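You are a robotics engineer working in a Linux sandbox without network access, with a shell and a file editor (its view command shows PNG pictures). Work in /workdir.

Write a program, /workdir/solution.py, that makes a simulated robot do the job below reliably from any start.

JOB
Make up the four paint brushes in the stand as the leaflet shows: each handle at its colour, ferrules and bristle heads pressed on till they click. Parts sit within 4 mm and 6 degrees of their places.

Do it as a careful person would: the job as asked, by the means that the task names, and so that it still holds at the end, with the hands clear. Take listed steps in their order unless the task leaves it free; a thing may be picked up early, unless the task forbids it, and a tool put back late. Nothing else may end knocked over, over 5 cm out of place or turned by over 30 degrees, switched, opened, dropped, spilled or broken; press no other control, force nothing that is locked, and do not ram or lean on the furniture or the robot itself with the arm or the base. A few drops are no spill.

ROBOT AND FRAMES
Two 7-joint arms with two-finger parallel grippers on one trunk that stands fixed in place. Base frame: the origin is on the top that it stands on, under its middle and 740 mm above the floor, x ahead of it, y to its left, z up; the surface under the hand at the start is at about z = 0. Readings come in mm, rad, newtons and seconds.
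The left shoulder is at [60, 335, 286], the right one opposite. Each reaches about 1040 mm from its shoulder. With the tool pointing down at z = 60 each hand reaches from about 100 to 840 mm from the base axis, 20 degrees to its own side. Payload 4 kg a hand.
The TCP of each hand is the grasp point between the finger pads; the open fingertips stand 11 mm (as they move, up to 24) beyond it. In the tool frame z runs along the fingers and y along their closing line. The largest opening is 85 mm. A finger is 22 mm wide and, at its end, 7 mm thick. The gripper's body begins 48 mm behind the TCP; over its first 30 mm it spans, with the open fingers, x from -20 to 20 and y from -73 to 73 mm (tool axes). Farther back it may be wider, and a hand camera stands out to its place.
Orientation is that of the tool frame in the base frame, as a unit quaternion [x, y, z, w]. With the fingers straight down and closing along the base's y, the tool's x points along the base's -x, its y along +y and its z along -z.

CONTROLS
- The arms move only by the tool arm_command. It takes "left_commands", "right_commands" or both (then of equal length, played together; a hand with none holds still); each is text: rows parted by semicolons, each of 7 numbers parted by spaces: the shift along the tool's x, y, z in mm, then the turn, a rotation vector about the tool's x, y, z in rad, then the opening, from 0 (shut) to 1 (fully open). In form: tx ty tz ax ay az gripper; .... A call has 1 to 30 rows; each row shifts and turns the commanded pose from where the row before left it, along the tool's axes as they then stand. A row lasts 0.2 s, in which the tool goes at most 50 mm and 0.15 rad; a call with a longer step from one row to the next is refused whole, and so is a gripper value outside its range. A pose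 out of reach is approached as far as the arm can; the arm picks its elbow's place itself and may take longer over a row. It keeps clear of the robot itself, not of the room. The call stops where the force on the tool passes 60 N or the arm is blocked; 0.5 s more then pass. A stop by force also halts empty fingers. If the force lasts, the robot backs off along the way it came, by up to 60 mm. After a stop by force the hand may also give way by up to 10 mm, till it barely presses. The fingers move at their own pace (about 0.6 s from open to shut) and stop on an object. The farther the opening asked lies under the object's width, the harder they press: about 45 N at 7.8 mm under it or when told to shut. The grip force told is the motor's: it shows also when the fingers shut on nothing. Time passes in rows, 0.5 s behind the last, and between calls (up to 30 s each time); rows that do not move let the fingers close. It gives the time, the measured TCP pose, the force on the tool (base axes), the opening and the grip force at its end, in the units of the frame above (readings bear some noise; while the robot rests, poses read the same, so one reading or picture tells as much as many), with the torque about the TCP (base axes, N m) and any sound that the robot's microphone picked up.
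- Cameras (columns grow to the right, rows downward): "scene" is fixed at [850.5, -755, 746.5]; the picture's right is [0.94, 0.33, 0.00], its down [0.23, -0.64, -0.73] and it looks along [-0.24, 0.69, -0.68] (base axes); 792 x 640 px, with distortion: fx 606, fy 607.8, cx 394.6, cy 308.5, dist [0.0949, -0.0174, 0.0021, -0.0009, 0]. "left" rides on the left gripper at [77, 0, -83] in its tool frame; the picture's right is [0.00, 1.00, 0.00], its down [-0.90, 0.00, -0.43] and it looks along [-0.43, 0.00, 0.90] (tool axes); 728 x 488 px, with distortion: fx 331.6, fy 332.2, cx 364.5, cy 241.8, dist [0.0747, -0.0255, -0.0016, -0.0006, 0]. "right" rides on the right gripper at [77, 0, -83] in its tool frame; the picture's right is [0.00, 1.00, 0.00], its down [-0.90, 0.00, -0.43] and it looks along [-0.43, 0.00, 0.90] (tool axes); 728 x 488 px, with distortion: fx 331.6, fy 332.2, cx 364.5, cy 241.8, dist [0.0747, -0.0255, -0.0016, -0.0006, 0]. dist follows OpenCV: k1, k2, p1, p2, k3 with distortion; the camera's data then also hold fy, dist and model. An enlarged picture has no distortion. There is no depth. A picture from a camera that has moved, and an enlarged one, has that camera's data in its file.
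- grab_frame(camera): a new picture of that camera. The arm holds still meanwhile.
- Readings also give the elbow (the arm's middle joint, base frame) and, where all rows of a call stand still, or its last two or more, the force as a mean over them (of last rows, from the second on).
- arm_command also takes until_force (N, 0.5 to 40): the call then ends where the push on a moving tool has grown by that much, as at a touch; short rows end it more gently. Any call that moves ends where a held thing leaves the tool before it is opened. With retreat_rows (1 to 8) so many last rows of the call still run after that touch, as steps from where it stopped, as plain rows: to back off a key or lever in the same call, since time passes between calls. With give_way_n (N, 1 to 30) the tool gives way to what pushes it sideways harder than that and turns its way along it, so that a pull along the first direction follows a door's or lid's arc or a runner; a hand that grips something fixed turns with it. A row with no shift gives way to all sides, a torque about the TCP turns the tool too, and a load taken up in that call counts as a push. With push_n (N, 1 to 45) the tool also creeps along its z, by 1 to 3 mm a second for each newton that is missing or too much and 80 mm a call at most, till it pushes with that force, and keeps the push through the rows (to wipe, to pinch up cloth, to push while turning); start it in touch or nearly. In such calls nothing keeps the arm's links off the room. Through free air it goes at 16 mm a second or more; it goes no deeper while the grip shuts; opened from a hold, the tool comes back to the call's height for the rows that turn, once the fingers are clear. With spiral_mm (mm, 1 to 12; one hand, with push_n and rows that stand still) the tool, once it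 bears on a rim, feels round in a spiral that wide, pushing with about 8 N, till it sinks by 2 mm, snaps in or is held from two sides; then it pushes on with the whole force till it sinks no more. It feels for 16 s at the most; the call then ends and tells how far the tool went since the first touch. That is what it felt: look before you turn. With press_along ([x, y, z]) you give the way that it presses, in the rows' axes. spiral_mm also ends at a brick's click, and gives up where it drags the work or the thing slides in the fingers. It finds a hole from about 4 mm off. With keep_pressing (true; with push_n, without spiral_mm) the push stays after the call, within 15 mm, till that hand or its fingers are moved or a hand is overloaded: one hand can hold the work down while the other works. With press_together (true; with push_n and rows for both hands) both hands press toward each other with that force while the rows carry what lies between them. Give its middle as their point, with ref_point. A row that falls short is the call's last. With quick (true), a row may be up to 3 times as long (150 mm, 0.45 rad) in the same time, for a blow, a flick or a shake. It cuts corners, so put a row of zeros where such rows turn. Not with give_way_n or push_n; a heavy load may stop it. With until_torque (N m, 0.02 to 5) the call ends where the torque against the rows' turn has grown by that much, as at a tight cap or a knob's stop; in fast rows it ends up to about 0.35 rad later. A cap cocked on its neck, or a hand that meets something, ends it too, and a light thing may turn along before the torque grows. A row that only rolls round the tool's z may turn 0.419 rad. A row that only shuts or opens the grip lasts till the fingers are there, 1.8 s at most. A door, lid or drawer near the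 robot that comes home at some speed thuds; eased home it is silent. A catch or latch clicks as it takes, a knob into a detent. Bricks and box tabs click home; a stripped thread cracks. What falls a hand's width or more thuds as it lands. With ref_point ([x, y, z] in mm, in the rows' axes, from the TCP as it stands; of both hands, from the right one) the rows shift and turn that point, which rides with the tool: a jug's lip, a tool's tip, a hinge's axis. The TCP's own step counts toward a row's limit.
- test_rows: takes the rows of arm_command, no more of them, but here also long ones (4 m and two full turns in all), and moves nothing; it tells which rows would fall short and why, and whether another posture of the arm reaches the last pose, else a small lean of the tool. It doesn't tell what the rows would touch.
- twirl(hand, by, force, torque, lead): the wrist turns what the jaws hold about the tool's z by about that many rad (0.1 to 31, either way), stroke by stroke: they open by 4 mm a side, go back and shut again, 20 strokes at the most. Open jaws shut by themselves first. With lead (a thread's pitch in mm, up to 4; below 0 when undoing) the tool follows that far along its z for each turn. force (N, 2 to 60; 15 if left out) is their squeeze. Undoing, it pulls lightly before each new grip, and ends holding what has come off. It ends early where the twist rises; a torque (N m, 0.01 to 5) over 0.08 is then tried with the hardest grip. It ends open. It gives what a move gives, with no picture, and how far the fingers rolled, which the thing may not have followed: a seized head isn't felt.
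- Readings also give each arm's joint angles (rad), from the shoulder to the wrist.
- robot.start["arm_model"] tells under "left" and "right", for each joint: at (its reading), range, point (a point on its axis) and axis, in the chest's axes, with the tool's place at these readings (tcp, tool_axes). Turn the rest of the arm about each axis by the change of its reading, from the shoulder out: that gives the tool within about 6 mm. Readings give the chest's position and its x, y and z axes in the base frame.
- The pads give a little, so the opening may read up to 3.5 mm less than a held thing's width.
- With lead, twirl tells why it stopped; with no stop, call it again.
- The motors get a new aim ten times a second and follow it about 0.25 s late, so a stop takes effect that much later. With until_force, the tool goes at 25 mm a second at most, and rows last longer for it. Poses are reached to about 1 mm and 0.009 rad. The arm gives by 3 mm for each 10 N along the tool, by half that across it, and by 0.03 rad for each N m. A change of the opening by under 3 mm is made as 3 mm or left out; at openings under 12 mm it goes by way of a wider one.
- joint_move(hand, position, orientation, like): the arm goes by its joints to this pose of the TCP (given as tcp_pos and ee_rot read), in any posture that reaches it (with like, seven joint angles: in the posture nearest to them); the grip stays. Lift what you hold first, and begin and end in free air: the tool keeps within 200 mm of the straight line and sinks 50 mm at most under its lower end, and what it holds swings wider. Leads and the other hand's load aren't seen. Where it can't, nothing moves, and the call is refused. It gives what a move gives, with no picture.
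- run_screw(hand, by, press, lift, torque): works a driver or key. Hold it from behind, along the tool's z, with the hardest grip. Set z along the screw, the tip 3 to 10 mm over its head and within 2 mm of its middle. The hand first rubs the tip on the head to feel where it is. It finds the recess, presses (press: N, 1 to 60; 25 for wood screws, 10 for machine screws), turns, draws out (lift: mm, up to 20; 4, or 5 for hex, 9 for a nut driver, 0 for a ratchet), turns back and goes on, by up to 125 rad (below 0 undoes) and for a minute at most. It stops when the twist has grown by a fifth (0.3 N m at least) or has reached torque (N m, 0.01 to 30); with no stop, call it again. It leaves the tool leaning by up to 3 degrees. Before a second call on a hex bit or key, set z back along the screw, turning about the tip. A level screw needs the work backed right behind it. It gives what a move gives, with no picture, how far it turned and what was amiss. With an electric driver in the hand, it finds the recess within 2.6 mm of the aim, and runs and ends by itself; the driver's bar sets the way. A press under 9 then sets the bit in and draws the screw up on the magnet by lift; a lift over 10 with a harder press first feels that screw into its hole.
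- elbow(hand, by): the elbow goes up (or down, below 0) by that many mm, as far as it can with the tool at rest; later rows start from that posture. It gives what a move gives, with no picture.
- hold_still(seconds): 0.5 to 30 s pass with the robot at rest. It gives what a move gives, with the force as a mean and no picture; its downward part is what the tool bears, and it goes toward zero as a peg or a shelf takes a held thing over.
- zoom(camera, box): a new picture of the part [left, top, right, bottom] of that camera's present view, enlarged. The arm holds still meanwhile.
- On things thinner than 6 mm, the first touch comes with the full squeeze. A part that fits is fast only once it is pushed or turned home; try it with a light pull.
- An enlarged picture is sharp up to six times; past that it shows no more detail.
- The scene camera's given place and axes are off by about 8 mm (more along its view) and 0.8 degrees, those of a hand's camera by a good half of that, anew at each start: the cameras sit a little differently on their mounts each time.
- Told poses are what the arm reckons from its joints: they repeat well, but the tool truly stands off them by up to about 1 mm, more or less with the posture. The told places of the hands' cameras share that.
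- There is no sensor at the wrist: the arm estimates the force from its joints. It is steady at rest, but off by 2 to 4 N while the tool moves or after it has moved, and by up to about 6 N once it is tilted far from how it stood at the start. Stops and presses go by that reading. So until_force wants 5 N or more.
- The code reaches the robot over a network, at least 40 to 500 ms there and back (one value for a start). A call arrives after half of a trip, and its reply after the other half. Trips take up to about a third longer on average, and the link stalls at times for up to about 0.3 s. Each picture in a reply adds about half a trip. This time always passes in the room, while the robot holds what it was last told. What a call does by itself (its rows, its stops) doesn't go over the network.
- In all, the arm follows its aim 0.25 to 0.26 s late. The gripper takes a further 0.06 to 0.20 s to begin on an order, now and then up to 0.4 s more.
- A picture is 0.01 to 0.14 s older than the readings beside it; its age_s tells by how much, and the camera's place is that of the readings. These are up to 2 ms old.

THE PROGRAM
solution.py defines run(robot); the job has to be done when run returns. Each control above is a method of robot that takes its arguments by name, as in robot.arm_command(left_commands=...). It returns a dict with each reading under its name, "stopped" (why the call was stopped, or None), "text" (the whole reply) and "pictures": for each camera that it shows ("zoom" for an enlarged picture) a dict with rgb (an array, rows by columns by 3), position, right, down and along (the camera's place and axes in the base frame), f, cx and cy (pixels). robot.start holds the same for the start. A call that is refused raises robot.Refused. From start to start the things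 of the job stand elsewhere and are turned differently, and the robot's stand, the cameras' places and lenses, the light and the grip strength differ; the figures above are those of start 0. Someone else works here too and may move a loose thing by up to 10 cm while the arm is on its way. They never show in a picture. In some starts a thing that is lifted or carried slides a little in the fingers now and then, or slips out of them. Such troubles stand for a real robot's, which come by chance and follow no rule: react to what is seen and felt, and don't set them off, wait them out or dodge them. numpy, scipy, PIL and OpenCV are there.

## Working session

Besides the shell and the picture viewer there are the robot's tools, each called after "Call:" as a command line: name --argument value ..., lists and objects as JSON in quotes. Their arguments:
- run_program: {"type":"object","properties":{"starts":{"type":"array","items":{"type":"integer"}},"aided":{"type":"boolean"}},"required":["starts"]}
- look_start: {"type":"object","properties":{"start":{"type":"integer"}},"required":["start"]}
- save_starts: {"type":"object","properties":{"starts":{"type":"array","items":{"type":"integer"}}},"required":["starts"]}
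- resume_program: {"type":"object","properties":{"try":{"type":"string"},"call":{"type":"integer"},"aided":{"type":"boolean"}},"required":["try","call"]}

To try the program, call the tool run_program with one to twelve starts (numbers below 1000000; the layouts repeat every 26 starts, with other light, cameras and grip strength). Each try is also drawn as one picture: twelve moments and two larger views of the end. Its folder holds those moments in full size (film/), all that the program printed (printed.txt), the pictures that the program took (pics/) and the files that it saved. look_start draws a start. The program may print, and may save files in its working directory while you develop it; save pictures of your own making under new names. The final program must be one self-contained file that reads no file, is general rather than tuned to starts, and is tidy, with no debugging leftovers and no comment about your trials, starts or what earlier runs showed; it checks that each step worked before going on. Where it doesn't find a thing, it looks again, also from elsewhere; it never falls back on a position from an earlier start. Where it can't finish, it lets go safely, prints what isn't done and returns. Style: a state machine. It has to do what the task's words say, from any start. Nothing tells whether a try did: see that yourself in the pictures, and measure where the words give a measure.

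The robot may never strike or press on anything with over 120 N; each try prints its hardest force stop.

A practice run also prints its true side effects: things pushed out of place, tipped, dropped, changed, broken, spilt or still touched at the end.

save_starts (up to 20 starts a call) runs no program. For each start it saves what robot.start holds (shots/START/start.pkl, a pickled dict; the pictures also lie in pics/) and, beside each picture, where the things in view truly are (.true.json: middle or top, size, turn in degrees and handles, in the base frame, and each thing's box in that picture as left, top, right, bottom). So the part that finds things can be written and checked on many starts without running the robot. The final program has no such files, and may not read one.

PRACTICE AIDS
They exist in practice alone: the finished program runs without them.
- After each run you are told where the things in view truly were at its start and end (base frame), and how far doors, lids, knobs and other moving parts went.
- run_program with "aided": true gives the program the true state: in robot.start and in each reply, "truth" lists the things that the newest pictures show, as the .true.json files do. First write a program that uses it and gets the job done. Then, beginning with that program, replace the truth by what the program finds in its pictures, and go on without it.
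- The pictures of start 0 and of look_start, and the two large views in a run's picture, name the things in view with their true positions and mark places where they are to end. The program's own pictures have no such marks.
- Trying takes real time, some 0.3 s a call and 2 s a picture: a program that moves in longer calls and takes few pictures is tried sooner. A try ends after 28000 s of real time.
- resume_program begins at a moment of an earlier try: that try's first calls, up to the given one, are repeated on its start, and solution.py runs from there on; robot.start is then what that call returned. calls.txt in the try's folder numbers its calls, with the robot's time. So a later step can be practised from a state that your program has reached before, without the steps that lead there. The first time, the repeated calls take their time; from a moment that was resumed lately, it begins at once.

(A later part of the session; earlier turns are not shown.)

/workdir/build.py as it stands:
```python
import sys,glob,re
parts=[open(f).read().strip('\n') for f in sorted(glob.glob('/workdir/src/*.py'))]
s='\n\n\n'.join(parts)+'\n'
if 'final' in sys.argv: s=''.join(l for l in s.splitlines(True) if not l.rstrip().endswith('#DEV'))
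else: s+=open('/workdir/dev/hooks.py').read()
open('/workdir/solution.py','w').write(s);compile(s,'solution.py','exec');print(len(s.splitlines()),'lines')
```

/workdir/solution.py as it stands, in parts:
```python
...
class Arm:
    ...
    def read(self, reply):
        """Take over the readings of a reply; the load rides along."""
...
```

Call:
run_program --starts '[40,41,42,43,44,45,46,47,48,49,50,51]'

```text
start 40: the program ran to its end; ended at 1094 s after 564 calls; force stops 0; side effects: none; picture: runs/028_start40/film.png
truly, at the start (base frame, mm): blue brush handle middle [217.0, -181.0, 17.0], turned 45.0 degrees; orange brush handle middle [291.0, -107.0, 17.0], turned 45.0 degrees; yellow brush handle middle [652.0, 253.0, 17.0], turned 45.0 degrees; red brush handle middle [715.0, 317.0, 17.0], turned 45.0 degrees; double tin ferrule middle [317.0, -343.0, 18.0], turned -43.0 degrees; twin bristle head middle [585.0, 8.0, 44.0], turned 53.0 degrees; twin bristle head middle [658.0, -11.0, 15.0], turned -41.0 degrees; wide tin ferrule middle [407.0, -221.0, 18.0], turned 12.0 degrees; wide bristle head middle [713.0, 101.0, 44.0], turned 45.0 degrees; medium tin ferrule middle [449.0, -103.0, 18.0], turned -142.0 degrees; medium bristle head middle [774.0, 162.0, 44.0], turned 45.0 degrees; narrow tin ferrule middle [561.0, -50.0, 18.0], turned 84.0 degrees; narrow bristle head middle [822.0, 210.0, 44.0], turned 45.0 degrees; brush leaflet middle [340.0, 287.0, 133.0], turned 42.0 degrees; brush stand middle [472.0, 72.0, 40.0], turned 45.0 degrees; brush job board middle [508.0, 37.0, 9.0], turned 45.0 degrees
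truly, at the end (base frame, mm): blue brush handle middle [384.0, -16.0, 102.0], turned -135.0 degrees; orange brush handle middle [455.0, 54.0, 102.0], turned -135.0 degrees; yellow brush handle middle [515.0, 115.0, 102.0], turned -135.0 degrees; red brush handle middle [563.0, 162.0, 102.0], turned -135.0 degrees; double tin ferrule middle [384.0, -16.0, 185.0], turned 45.0 degrees; twin bristle head middle [398.0, -2.0, 218.0], turned 45.0 degrees; twin bristle head middle [371.0, -30.0, 218.0], turned 45.0 degrees; wide tin ferrule middle [455.0, 54.0, 185.0], turned -135.0 degrees; wide bristle head middle [455.0, 54.0, 218.0], turned 45.0 degrees; medium tin ferrule middle [515.0, 115.0, 185.0], turned 45.0 degrees; medium bristle head middle [515.0, 115.0, 218.0], turned 45.0 degrees; narrow tin ferrule middle [563.0, 162.0, 185.0], turned 45.0 degrees; narrow bristle head middle [563.0, 162.0, 218.0], turned 45.0 degrees; brush leaflet middle [340.0, 287.0, 133.0], turned 42.0 degrees; brush stand middle [473.0, 72.0, 40.0], turned 45.0 degrees
All four brushes are made up.

start 41: the program ran to its end; ended at 974 s after 593 calls; force stops 0; side effects: none; picture: runs/028_start41/film.png
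truly, at the start (base frame, mm): blue brush handle middle [217.0, -181.0, 17.0], turned 45.0 degrees; orange brush handle middle [291.0, -107.0, 17.0], turned 45.0 degrees; yellow brush handle middle [652.0, 253.0, 17.0], turned 45.0 degrees; red brush handle middle [715.0, 317.0, 17.0], turned 45.0 degrees; double tin ferrule middle [347.0, -313.0, 18.0], turned 9.0 degrees; twin bristle head middle [610.0, -3.0, 44.0], turned 45.0 degrees; twin bristle head middle [667.0, -23.0, 15.0], turned 112.0 degrees; wide tin ferrule middle [421.0, -182.0, 18.0], turned 22.0 degrees; wide bristle head middle [713.0, 101.0, 44.0], turned 45.0 degrees; medium tin ferrule middle [499.0, -147.0, 18.0], turned -100.0 degrees; medium bristle head middle [774.0, 162.0, 44.0], turned 45.0 degrees; narrow tin ferrule middle [510.0, -67.0, 18.0], turned -36.0 degrees; narrow bristle head middle [822.0, 209.0, 44.0], turned 45.0 degrees; brush leaflet middle [367.0, 337.0, 133.0], turned 41.0 degrees; brush stand middle [472.0, 72.0, 40.0], turned 45.0 degrees; brush job board middle [508.0, 37.0, 9.0], turned 45.0 degrees
truly, at the end (base frame, mm): blue brush handle middle [384.0, -16.0, 102.0], turned -135.0 degrees; orange brush handle middle [455.0, 54.0, 102.0], turned -135.0 degrees; yellow brush handle middle [515.0, 114.0, 102.0], turned -135.0 degrees; red brush handle middle [563.0, 162.0, 102.0], turned -135.0 degrees; double tin ferrule middle [384.0, -16.0, 185.0], turned -135.0 degrees; twin bristle head middle [398.0, -2.0, 218.0], turned 45.0 degrees; twin bristle head middle [370.0, -30.0, 218.0], turned 45.0 degrees; wide tin ferrule middle [455.0, 54.0, 185.0], turned -135.0 degrees; wide bristle head middle [455.0, 54.0, 218.0], turned 45.0 degrees; medium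 tin ferrule middle [515.0, 114.0, 185.0], turned 45.0 degrees; medium bristle head middle [515.0, 114.0, 218.0], turned 45.0 degrees; narrow tin ferrule middle [563.0, 162.0, 185.0], turned 46.0 degrees; narrow bristle head middle [563.0, 162.0, 218.0], turned 45.0 degrees; brush leaflet middle [367.0, 337.0, 133.0], turned 41.0 degrees; brush stand middle [473.0, 72.0, 40.0], turned 45.0 degrees
ALIGN: the wide ferrule slipped out of the right hand
All four brushes are made up.

start 42: the program ran to its end; ended at 994 s after 540 calls; force stops 0; side effects: none; picture: runs/028_start42/film.png
truly, at the start (base frame, mm): blue brush handle middle [712.0, -243.0, 17.0], turned 135.0 degrees; orange brush handle middle [637.0, -169.0, 17.0], turned 135.0 degrees; yellow brush handle middle [277.0, 192.0, 17.0], turned 135.0 degrees; red brush handle middle [213.0, 256.0, 17.0], turned 135.0 degrees; double tin ferrule middle [819.0, -192.0, 18.0], turned 141.0 degrees; twin bristle head middle [533.0, 150.0, 44.0], turned 135.0 degrees; twin bristle head middle [570.0, 210.0, 14.0], turned -149.0 degrees; wide tin ferrule middle [741.0, -58.0, 26.0], turned 135.0 degrees; wide bristle head middle [429.0, 254.0, 44.0], turned 135.0 degrees; medium tin ferrule middle [697.0, 33.0, 18.0], turned 15.0 degrees; medium bristle head middle [368.0, 315.0, 44.0], turned 135.0 degrees; narrow tin ferrule middle [666.0, 97.0, 18.0], turned 180.0 degrees; narrow bristle head middle [321.0, 362.0, 44.0], turned 135.0 degrees; brush leaflet middle [280.0, -153.0, 133.0], turned 136.0 degrees; brush stand middle [458.0, 13.0, 40.0], turned 135.0 degrees; brush job board middle [494.0, 48.0, 9.0], turned 135.0 degrees
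truly, at the end (base frame, mm): blue brush handle middle [547.0, -76.0, 102.0], turned -45.0 degrees; orange brush handle middle [476.0, -5.0, 102.0], turned -44.0 degrees; yellow brush handle middle [416.0, 55.0, 102.0], turned -45.0 degrees; red brush handle middle [368.0, 104.0, 102.0], turned -45.0 degrees; double tin ferrule middle [547.0, -76.0, 185.0], turned 135.0 degrees; twin bristle head middle [561.0, -90.0, 218.0], turned 135.0 degrees; twin bristle head middle [533.0, -63.0, 218.0], turned 135.0 degrees; wide tin ferrule middle [476.0, -5.0, 185.0], turned 136.0 degrees; wide bristle head middle [476.0, -5.0, 218.0], turned 136.0 degrees; medium tin ferrule middle [416.0, 55.0, 185.0], turned 135.0 degrees; medium bristle head middle [416.0, 55.0, 218.0], turned 135.0 degrees; narrow tin ferrule middle [368.0, 104.0, 185.0], turned 135.0 degrees; narrow bristle head middle [368.0, 104.0, 218.0], turned 135.0 degrees; brush leaflet middle [280.0, -153.0, 133.0], turned 136.0 degrees
All four brushes are made up.

start 43: the program ran to its end; ended at 1027 s after 623 calls; force stops 0; side effects: none; picture: runs/028_start43/film.png
truly, at the start (base frame, mm): blue brush handle middle [482.0, -375.0, 17.0], turned 90.0 degrees; orange brush handle middle [482.0, -270.0, 17.0], turned 90.0 degrees; yellow brush handle middle [482.0, 240.0, 17.0], turned 90.0 degrees; red brush handle middle [482.0, 330.0, 17.0], turned 90.0 degrees; double tin ferrule middle [693.0, -439.0, 18.0], turned 158.0 degrees; twin bristle head middle [687.0, 12.0, 15.0], turned 27.0 degrees; twin bristle head middle [706.0, 97.0, 13.0], turned 77.0 degrees; wide tin ferrule middle [633.0, -265.0, 26.0], turned 90.0 degrees; wide bristle head middle [633.0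, 176.0, 44.0], turned 90.0 degrees; medium tin ferrule middle [694.0, -215.0, 18.0], turned 141.0 degrees; medium bristle head middle [633.0, 262.0, 44.0], turned 90.0 degrees; narrow tin ferrule middle [562.0, -154.0, 18.0], turned 87.0 degrees; narrow bristle head middle [633.0, 329.0, 44.0], turned 90.0 degrees; brush stand middle [483.0, -15.0, 40.0], turned 90.0 degrees; brush leaflet middle [226.0, 23.0, 133.0], turned 89.0 degrees; brush job board middle [533.0, -15.0, 9.0], turned 90.0 degrees
truly, at the end (base frame, mm): blue brush handle middle [483.0, -140.0, 102.0], turned -90.0 degrees; orange brush handle middle [483.0, -40.0, 102.0], turned -90.0 degrees; yellow brush handle middle [483.0, 45.0, 102.0], turned -90.0 degrees; red brush handle middle [483.0, 113.0, 102.0], turned -90.0 degrees; double tin ferrule middle [483.0, -140.0, 185.0], turned 90.0 degrees; twin bristle head middle [483.0, -121.0, 218.0], turned 90.0 degrees; twin bristle head middle [483.0, -160.0, 218.0], turned 90.0 degrees; wide tin ferrule middle [483.0, -40.0, 185.0], turned 90.0 degrees; wide bristle head middle [483.0, -40.0, 218.0], turned -90.0 degrees; medium tin ferrule middle [483.0, 45.0, 185.0], turned 90.0 degrees; medium bristle head middle [483.0, 45.0, 218.0], turned -90.0 degrees; narrow tin ferrule middle [483.0, 113.0, 185.0], turned 90.0 degrees; narrow bristle head middle [483.0, 113.0, 218.0], turned -90.0 degrees; brush leaflet middle [226.0, 23.0, 133.0], turned 89.0 degrees
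ALIGN: the blue handle slipped out of the left hand
All four brushes are made up.

start 44: the program ran to its end; ended at 988 s after 545 calls; force stops 0; side effects: none; picture: runs/028_start44/film.png
truly, at the start (base frame, mm): blue brush handle middle [482.0, -375.0, 17.0], turned 90.0 degrees; orange brush handle middle [482.0, -270.0, 17.0], turned 90.0 degrees; yellow brush handle middle [482.0, 240.0, 17.0], turned 90.0 degrees; red brush handle middle [482.0, 330.0, 17.0], turned 90.0 degrees; double tin ferrule middle [604.0, -370.0, 18.0], turned -70.0 degrees; twin bristle head middle [681.0, 76.0, 15.0], turned 30.0 degrees; twin bristle head middle [685.0, 137.0, 15.0], turned -93.0 degrees; wide tin ferrule middle [615.0, -243.0, 18.0], turned -33.0 degrees; wide bristle head middle [633.0, 176.0, 44.0], turned 90.0 degrees; medium tin ferrule middle [588.0, -189.0, 18.0], turned -163.0 degrees; medium bristle head middle [633.0, 262.0, 44.0], turned 90.0 degrees; narrow tin ferrule middle [640.0, -128.0, 18.0], turned 78.0 degrees; narrow bristle head middle [633.0, 330.0, 44.0], turned 90.0 degrees; brush stand middle [483.0, -15.0, 40.0], turned 90.0 degrees; brush leaflet middle [191.0, -23.0, 133.0], turned 90.0 degrees; brush job board middle [533.0, -15.0, 9.0], turned 90.0 degrees
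truly, at the end (base frame, mm): blue brush handle middle [483.0, -140.0, 102.0], turned -90.0 degrees; orange brush handle middle [483.0, -40.0, 102.0], turned -90.0 degrees; yellow brush handle middle [483.0, 45.0, 102.0], turned -90.0 degrees; red brush handle middle [483.0, 113.0, 102.0], turned -90.0 degrees; double tin ferrule middle [483.0, -138.0, 185.0], turned 90.0 degrees; twin bristle head middle [483.0, -118.0, 217.0], turned 90.0 degrees; twin bristle head middle [483.0, -157.0, 218.0], turned 90.0 degrees; wide tin ferrule middle [483.0, -40.0, 185.0], turned 90.0 degrees; wide bristle head middle [483.0, -40.0, 218.0], turned 90.0 degrees; medium tin ferrule middle [483.0, 45.0, 185.0], turned 90.0 degrees; medium bristle head middle [483.0, 45.0, 218.0], turned 90.0 degrees; narrow tin ferrule middle [483.0, 113.0, 185.0], turned 90.0 degrees; narrow bristle head middle [483.0, 113.0, 218.0], turned 90.0 degrees
All four brushes are made up.

start 45: the program ran to its end; ended at 1046 s after 579 calls; force stops 0; side effects: none; picture: runs/028_start45/film.png
truly, at the start (base frame, mm): blue brush handle middle [712.0, -243.0, 17.0], turned 135.0 degrees; orange brush handle middle [637.0, -169.0, 17.0], turned 135.0 degrees; yellow brush handle middle [277.0, 192.0, 17.0], turned 135.0 degrees; red brush handle middle [213.0, 256.0, 17.0], turned 135.0 degrees; double tin ferrule middle [855.0, -186.0, 18.0], turned -22.0 degrees; twin bristle head middle [526.0, 189.0, 44.0], turned -45.0 degrees; twin bristle head middle [515.0, 240.0, 15.0], turned 50.0 degrees; wide tin ferrule middle [757.0, -64.0, 18.0], turned 79.0 degrees; wide bristle head middle [429.0, 254.0, 44.0], turned 135.0 degrees; medium tin ferrule middle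 [664.0, -28.0, 18.0], turned 56.0 degrees; medium bristle head middle [368.0, 315.0, 44.0], turned 135.0 degrees; narrow tin ferrule middle [655.0, 40.0, 18.0], turned -91.0 degrees; narrow bristle head middle [321.0, 362.0, 44.0], turned 135.0 degrees; brush stand middle [458.0, 13.0, 40.0], turned 135.0 degrees; brush job board middle [494.0, 48.0, 9.0], turned 135.0 degrees
truly, at the end (base frame, mm): blue brush handle middle [546.0, -76.0, 102.0], turned -45.0 degrees; orange brush handle middle [476.0, -5.0, 102.0], turned -45.0 degrees; yellow brush handle middle [416.0, 55.0, 102.0], turned -45.0 degrees; red brush handle middle [368.0, 103.0, 102.0], turned -46.0 degrees; double tin ferrule middle [546.0, -76.0, 185.0], turned 135.0 degrees; twin bristle head middle [533.0, -62.0, 218.0], turned -45.0 degrees; twin bristle head middle [560.0, -90.0, 218.0], turned 135.0 degrees; wide tin ferrule middle [476.0, -5.0, 185.0], turned 135.0 degrees; wide bristle head middle [476.0, -5.0, 218.0], turned 135.0 degrees; medium tin ferrule middle [416.0, 55.0, 185.0], turned 135.0 degrees; medium bristle head middle [416.0, 55.0, 218.0], turned 135.0 degrees; narrow tin ferrule middle [368.0, 103.0, 185.0], turned 135.0 degrees; narrow bristle head middle [368.0, 103.0, 218.0], turned 135.0 degrees; brush leaflet middle [274.0, -167.0, 133.0], turned 133.0 degrees
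PICK: the right hand shut to 0 mm on the medium ferrule, not 54
All four brushes are made up.

start 46: the program ran to its end; ended at 1016 s after 555 calls; force stops 0; side effects: none; picture: runs/028_start46/film.png
truly, at the start (base frame, mm): blue brush handle middle [217.0, -181.0, 17.0], turned 45.0 degrees; orange brush handle middle [291.0, -107.0, 17.0], turned 45.0 degrees; yellow brush handle middle [652.0, 253.0, 17.0], turned 45.0 degrees; red brush handle middle [715.0, 317.0, 17.0], turned 45.0 degrees; double tin ferrule middle [293.0, -335.0, 18.0], turned 161.0 degrees; twin bristle head middle [646.0, -31.0, 15.0], turned 127.0 degrees; twin bristle head middle [730.0, 48.0, 15.0], turned 111.0 degrees; wide tin ferrule middle [425.0, -227.0, 18.0], turned -74.0 degrees; wide bristle head middle [713.0, 101.0, 44.0], turned 45.0 degrees; medium tin ferrule middle [469.0, -144.0, 26.0], turned 45.0 degrees; medium bristle head middle [774.0, 162.0, 44.0], turned 45.0 degrees; narrow tin ferrule middle [559.0, -66.0, 18.0], turned 86.0 degrees; narrow bristle head middle [822.0, 210.0, 44.0], turned 45.0 degrees; brush leaflet middle [235.0, 170.0, 133.0], turned 46.0 degrees; brush stand middle [472.0, 72.0, 40.0], turned 45.0 degrees; brush job board middle [508.0, 37.0, 9.0], turned 45.0 degrees
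truly, at the end (base frame, mm): blue brush handle middle [384.0, -16.0, 102.0], turned -135.0 degrees; orange brush handle middle [455.0, 54.0, 102.0], turned -135.0 degrees; yellow brush handle middle [515.0, 115.0, 102.0], turned -136.0 degrees; red brush handle middle [563.0, 162.0, 102.0], turned -136.0 degrees; double tin ferrule middle [384.0, -16.0, 185.0], turned -135.0 degrees; twin bristle head middle [398.0, -3.0, 218.0], turned 45.0 degrees; twin bristle head middle [371.0, -30.0, 218.0], turned 45.0 degrees; wide tin ferrule middle [455.0, 54.0, 185.0], turned 45.0 degrees; wide bristle head middle [455.0, 54.0, 218.0], turned 45.0 degrees; medium tin ferrule middle [515.0, 115.0, 185.0], turned 44.0 degrees; medium bristle head middle [515.0, 115.0, 218.0], turned -136.0 degrees; narrow tin ferrule middle [563.0, 162.0, 185.0], turned 44.0 degrees; narrow bristle head middle [563.0, 162.0, 218.0], turned 45.0 degrees; brush leaflet middle [235.0, 170.0, 133.0], turned 46.0 degrees; brush stand middle [473.0, 72.0, 40.0], turned 45.0 degrees
All four brushes are made up.

start 47: the program ran to its end; ended at 1062 s after 553 calls; force stops 0; side effects: none; picture: runs/028_start47/film.png
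truly, at the start (base frame, mm): blue brush handle middle [482.0, -375.0, 17.0], turned 90.0 degrees; orange brush handle middle [482.0, -270.0, 17.0], turned 90.0 degrees; yellow brush handle middle [482.0, 240.0, 17.0], turned 90.0 degrees; red brush handle middle [482.0, 330.0, 17.0], turned 90.0 degrees; double tin ferrule middle [620.0, -436.0, 18.0], turned -95.0 degrees; twin bristle head middle [704.0, 67.0, 13.0], turned 3.0 degrees; twin bristle head middle [690.0, 140.0, 15.0], turned 174.0 degrees; wide tin ferrule middle [647.0, -252.0, 18.0], turned 140.0 degrees; wide bristle head middle [633.0, 176.0, 44.0], turned 90.0 degrees; medium tin ferrule middle [611.0, -150.0, 18.0], turned 85.0 degrees; medium bristle head middle [633.0, 262.0, 44.0], turned 90.0 degrees; narrow tin ferrule middle [649.0, -53.0, 18.0], turned -126.0 degrees; narrow bristle head middle [633.0, 330.0, 44.0], turned 90.0 degrees; brush leaflet middle [213.0, -3.0, 133.0], turned 87.0 degrees; brush stand middle [483.0, -15.0, 40.0], turned 90.0 degrees; brush job board middle [533.0, -15.0, 9.0], turned 90.0 degrees
truly, at the end (base frame, mm): blue brush handle middle [483.0, -140.0, 102.0], turned -90.0 degrees; orange brush handle middle [483.0, -40.0, 102.0], turned -90.0 degrees; yellow brush handle middle [483.0, 45.0, 102.0], turned -90.0 degrees; red brush handle middle [483.0, 113.0, 102.0], turned -89.0 degrees; double tin ferrule middle [483.0, -140.0, 185.0], turned 90.0 degrees; twin bristle head middle [483.0, -121.0, 218.0], turned 90.0 degrees; twin bristle head middle [483.0, -160.0, 218.0], turned 90.0 degrees; wide tin ferrule middle [483.0, -40.0, 185.0], turned 90.0 degrees; wide bristle head middle [483.0, -40.0, 218.0], turned 90.0 degrees; medium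 tin ferrule middle [483.0, 45.0, 185.0], turned 90.0 degrees; medium bristle head middle [483.0, 45.0, 218.0], turned 90.0 degrees; narrow tin ferrule middle [483.0, 113.0, 185.0], turned 90.0 degrees; narrow bristle head middle [483.0, 113.0, 218.0], turned 90.0 degrees; brush leaflet middle [213.0, -3.0, 133.0], turned 87.0 degrees
All four brushes are made up.

start 48: the program ran to its end; ended at 1008 s after 552 calls; force stops 0; side effects: none; picture: runs/028_start48/film.png
truly, at the start (base frame, mm): blue brush handle middle [482.0, -375.0, 17.0], turned 90.0 degrees; orange brush handle middle [482.0, -270.0, 17.0], turned 90.0 degrees; yellow brush handle middle [481.0, 240.0, 17.0], turned 90.0 degrees; red brush handle middle [481.0, 330.0, 17.0], turned 90.0 degrees; double tin ferrule middle [622.0, -394.0, 18.0], turned -17.0 degrees; twin bristle head middle [693.0, 72.0, 15.0], turned 125.0 degrees; twin bristle head middle [710.0, 143.0, 13.0], turned -109.0 degrees; wide tin ferrule middle [616.0, -264.0, 18.0], turned 12.0 degrees; wide bristle head middle [633.0, 176.0, 44.0], turned 90.0 degrees; medium tin ferrule middle [667.0, -208.0, 18.0], turned -2.0 degrees; medium bristle head middle [633.0, 262.0, 44.0], turned 90.0 degrees; narrow tin ferrule middle [595.0, -135.0, 18.0], turned 168.0 degrees; narrow bristle head middle [633.0, 330.0, 44.0], turned 90.0 degrees; brush stand middle [483.0, -15.0, 40.0], turned 90.0 degrees; brush job board middle [533.0, -15.0, 9.0], turned 90.0 degrees; brush leaflet middle [225.0, 31.0, 133.0], turned 87.0 degrees
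truly, at the end (base frame, mm): blue brush handle middle [483.0, -140.0, 102.0], turned -90.0 degrees; orange brush handle middle [483.0, -39.0, 102.0], turned -90.0 degrees; yellow brush handle middle [483.0, 46.0, 102.0], turned -90.0 degrees; red brush handle middle [483.0, 113.0, 102.0], turned -90.0 degrees; double tin ferrule middle [483.0, -140.0, 185.0], turned 90.0 degrees; twin bristle head middle [483.0, -120.0, 218.0], turned 90.0 degrees; twin bristle head middle [483.0, -159.0, 218.0], turned 90.0 degrees; wide tin ferrule middle [483.0, -39.0, 185.0], turned 90.0 degrees; wide bristle head middle [483.0, -39.0, 218.0], turned 90.0 degrees; medium tin ferrule middle [483.0, 46.0, 185.0], turned 90.0 degrees; medium bristle head middle [483.0, 46.0, 218.0], turned 90.0 degrees; narrow tin ferrule middle [483.0, 113.0, 185.0], turned 90.0 degrees; narrow bristle head middle [483.0, 113.0, 218.0], turned 90.0 degrees; brush leaflet middle [225.0, 31.0, 133.0], turned 87.0 degrees
All four brushes are made up.

start 49: the program ran to its end; ended at 904 s after 540 calls; force stops 0; side effects: none; picture: runs/028_start49/film.png
truly, at the start (base frame, mm): blue brush handle middle [482.0, -375.0, 17.0], turned 90.0 degrees; orange brush handle middle [482.0, -270.0, 17.0], turned 90.0 degrees; yellow brush handle middle [481.0, 240.0, 17.0], turned 90.0 degrees; red brush handle middle [481.0, 330.0, 17.0], turned 90.0 degrees; double tin ferrule middle [682.0, -366.0, 18.0], turned -142.0 degrees; twin bristle head middle [693.0, 35.0, 15.0], turned -81.0 degrees; twin bristle head middle [676.0, 94.0, 15.0], turned -6.0 degrees; wide tin ferrule middle [619.0, -272.0, 18.0], turned 155.0 degrees; wide bristle head middle [633.0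, 176.0, 44.0], turned 90.0 degrees; medium tin ferrule middle [672.0, -189.0, 18.0], turned -134.0 degrees; medium bristle head middle [633.0, 262.0, 44.0], turned 90.0 degrees; narrow tin ferrule middle [623.0, -39.0, 18.0], turned 176.0 degrees; narrow bristle head middle [633.0, 330.0, 44.0], turned 90.0 degrees; brush leaflet middle [218.0, -9.0, 133.0], turned 89.0 degrees; brush stand middle [483.0, -15.0, 40.0], turned 90.0 degrees; brush job board middle [533.0, -15.0, 9.0], turned 90.0 degrees
truly, at the end (base frame, mm): blue brush handle middle [483.0, -140.0, 102.0], turned -90.0 degrees; orange brush handle middle [483.0, -39.0, 102.0], turned -90.0 degrees; yellow brush handle middle [483.0, 45.0, 102.0], turned -90.0 degrees; red brush handle middle [483.0, 113.0, 102.0], turned -90.0 degrees; double tin ferrule middle [483.0, -140.0, 185.0], turned 90.0 degrees; twin bristle head middle [483.0, -120.0, 218.0], turned 91.0 degrees; twin bristle head middle [483.0, -159.0, 218.0], turned -90.0 degrees; wide tin ferrule middle [483.0, -40.0, 185.0], turned 90.0 degrees; wide bristle head middle [483.0, -40.0, 218.0], turned 90.0 degrees; medium tin ferrule middle [483.0, 45.0, 185.0], turned 90.0 degrees; medium bristle head middle [483.0, 45.0, 218.0], turned 90.0 degrees; narrow tin ferrule middle [483.0, 113.0, 185.0], turned 90.0 degrees; narrow bristle head middle [483.0, 113.0, 218.0], turned 90.0 degrees; brush leaflet middle [218.0, -9.0, 133.0], turned 89.0 degrees
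All four brushes are made up.

start 50: the program ran to its end; ended at 1008 s after 549 calls; force stops 0; side effects: none; picture: runs/028_start50/film.png
truly, at the start (base frame, mm): blue brush handle middle [482.0, -375.0, 17.0], turned 90.0 degrees; orange brush handle middle [482.0, -270.0, 17.0], turned 90.0 degrees; yellow brush handle middle [481.0, 240.0, 17.0], turned 90.0 degrees; red brush handle middle [481.0, 330.0, 17.0], turned 90.0 degrees; double tin ferrule middle [663.0, -381.0, 18.0], turned 71.0 degrees; twin bristle head middle [676.0, 73.0, 15.0], turned 4.0 degrees; twin bristle head middle [572.0, 116.0, 15.0], turned -52.0 degrees; wide tin ferrule middle [631.0, -293.0, 18.0], turned -86.0 degrees; wide bristle head middle [633.0, 176.0, 44.0], turned 90.0 degrees; medium tin ferrule middle [645.0, -197.0, 18.0], turned 89.0 degrees; medium bristle head middle [633.0, 262.0, 44.0], turned 90.0 degrees; narrow tin ferrule middle [673.0, -131.0, 18.0], turned -53.0 degrees; narrow bristle head middle [633.0, 330.0, 44.0], turned 90.0 degrees; brush stand middle [483.0, -15.0, 40.0], turned 90.0 degrees; brush leaflet middle [201.0, 38.0, 133.0], turned 88.0 degrees; brush job board middle [533.0, -15.0, 9.0], turned 90.0 degrees
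truly, at the end (base frame, mm): blue brush handle middle [483.0, -140.0, 102.0], turned -90.0 degrees; orange brush handle middle [483.0, -40.0, 102.0], turned -90.0 degrees; yellow brush handle middle [483.0, 46.0, 102.0], turned -90.0 degrees; red brush handle middle [483.0, 113.0, 102.0], turned -90.0 degrees; double tin ferrule middle [483.0, -140.0, 185.0], turned 90.0 degrees; twin bristle head middle [483.0, -120.0, 218.0], turned 90.0 degrees; twin bristle head middle [483.0, -159.0, 218.0], turned 90.0 degrees; wide tin ferrule middle [483.0, -40.0, 185.0], turned 90.0 degrees; wide bristle head middle [483.0, -40.0, 218.0], turned 90.0 degrees; medium tin ferrule middle [483.0, 46.0, 185.0], turned 90.0 degrees; medium bristle head middle [483.0, 46.0, 218.0], turned 91.0 degrees; narrow tin ferrule middle [483.0, 113.0, 185.0], turned 90.0 degrees; narrow bristle head middle [483.0, 113.0, 218.0], turned 90.0 degrees; brush leaflet middle [201.0, 38.0, 133.0], turned 88.0 degrees
All four brushes are made up.

start 51: the program ran to its end; ended at 1137 s after 557 calls; force stops 0; side effects: none; picture: runs/028_start51/film.png
truly, at the start (base frame, mm): blue brush handle middle [676.0, -278.0, 17.0], turned 135.0 degrees; orange brush handle middle [602.0, -204.0, 17.0], turned 135.0 degrees; yellow brush handle middle [241.0, 157.0, 17.0], turned 135.0 degrees; red brush handle middle [178.0, 220.0, 17.0], turned 135.0 degrees; double tin ferrule middle [867.0, -202.0, 16.0], turned -33.0 degrees; twin bristle head middle [509.0, 165.0, 15.0], turned -140.0 degrees; twin bristle head middle [425.0, 137.0, 15.0], turned 44.0 degrees; wide tin ferrule middle [717.0, -66.0, 18.0], turned -37.0 degrees; wide bristle head middle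 [394.0, 218.0, 44.0], turned 135.0 degrees; medium tin ferrule middle [639.0, -26.0, 26.0], turned 135.0 degrees; medium bristle head middle [333.0, 279.0, 44.0], turned 135.0 degrees; narrow tin ferrule middle [585.0, -56.0, 18.0], turned 163.0 degrees; narrow bristle head middle [285.0, 327.0, 44.0], turned 135.0 degrees; brush stand middle [423.0, -23.0, 40.0], turned 135.0 degrees; brush leaflet middle [251.0, -215.0, 133.0], turned 136.0 degrees; brush job board middle [458.0, 13.0, 9.0], turned 135.0 degrees
truly, at the end (base frame, mm): blue brush handle middle [511.0, -111.0, 102.0], turned -44.0 degrees; orange brush handle middle [440.0, -40.0, 102.0], turned -45.0 degrees; yellow brush handle middle [381.0, 20.0, 102.0], turned -45.0 degrees; red brush handle middle [333.0, 68.0, 102.0], turned -45.0 degrees; double tin ferrule middle [512.0, -112.0, 185.0], turned 136.0 degrees; twin bristle head middle [497.0, -98.0, 218.0], turned -44.0 degrees; twin bristle head middle [526.0, -125.0, 217.0], turned 135.0 degrees; wide tin ferrule middle [440.0, -40.0, 185.0], turned 135.0 degrees; wide bristle head middle [440.0, -40.0, 218.0], turned 135.0 degrees; medium tin ferrule middle [381.0, 20.0, 185.0], turned 135.0 degrees; medium bristle head middle [381.0, 20.0, 218.0], turned 135.0 degrees; narrow tin ferrule middle [333.0, 68.0, 185.0], turned 135.0 degrees; narrow bristle head middle [332.0, 68.0, 218.0], turned 135.0 degrees; brush leaflet middle [251.0, -215.0, 133.0], turned 136.0 degrees
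All four brushes are made up.
```

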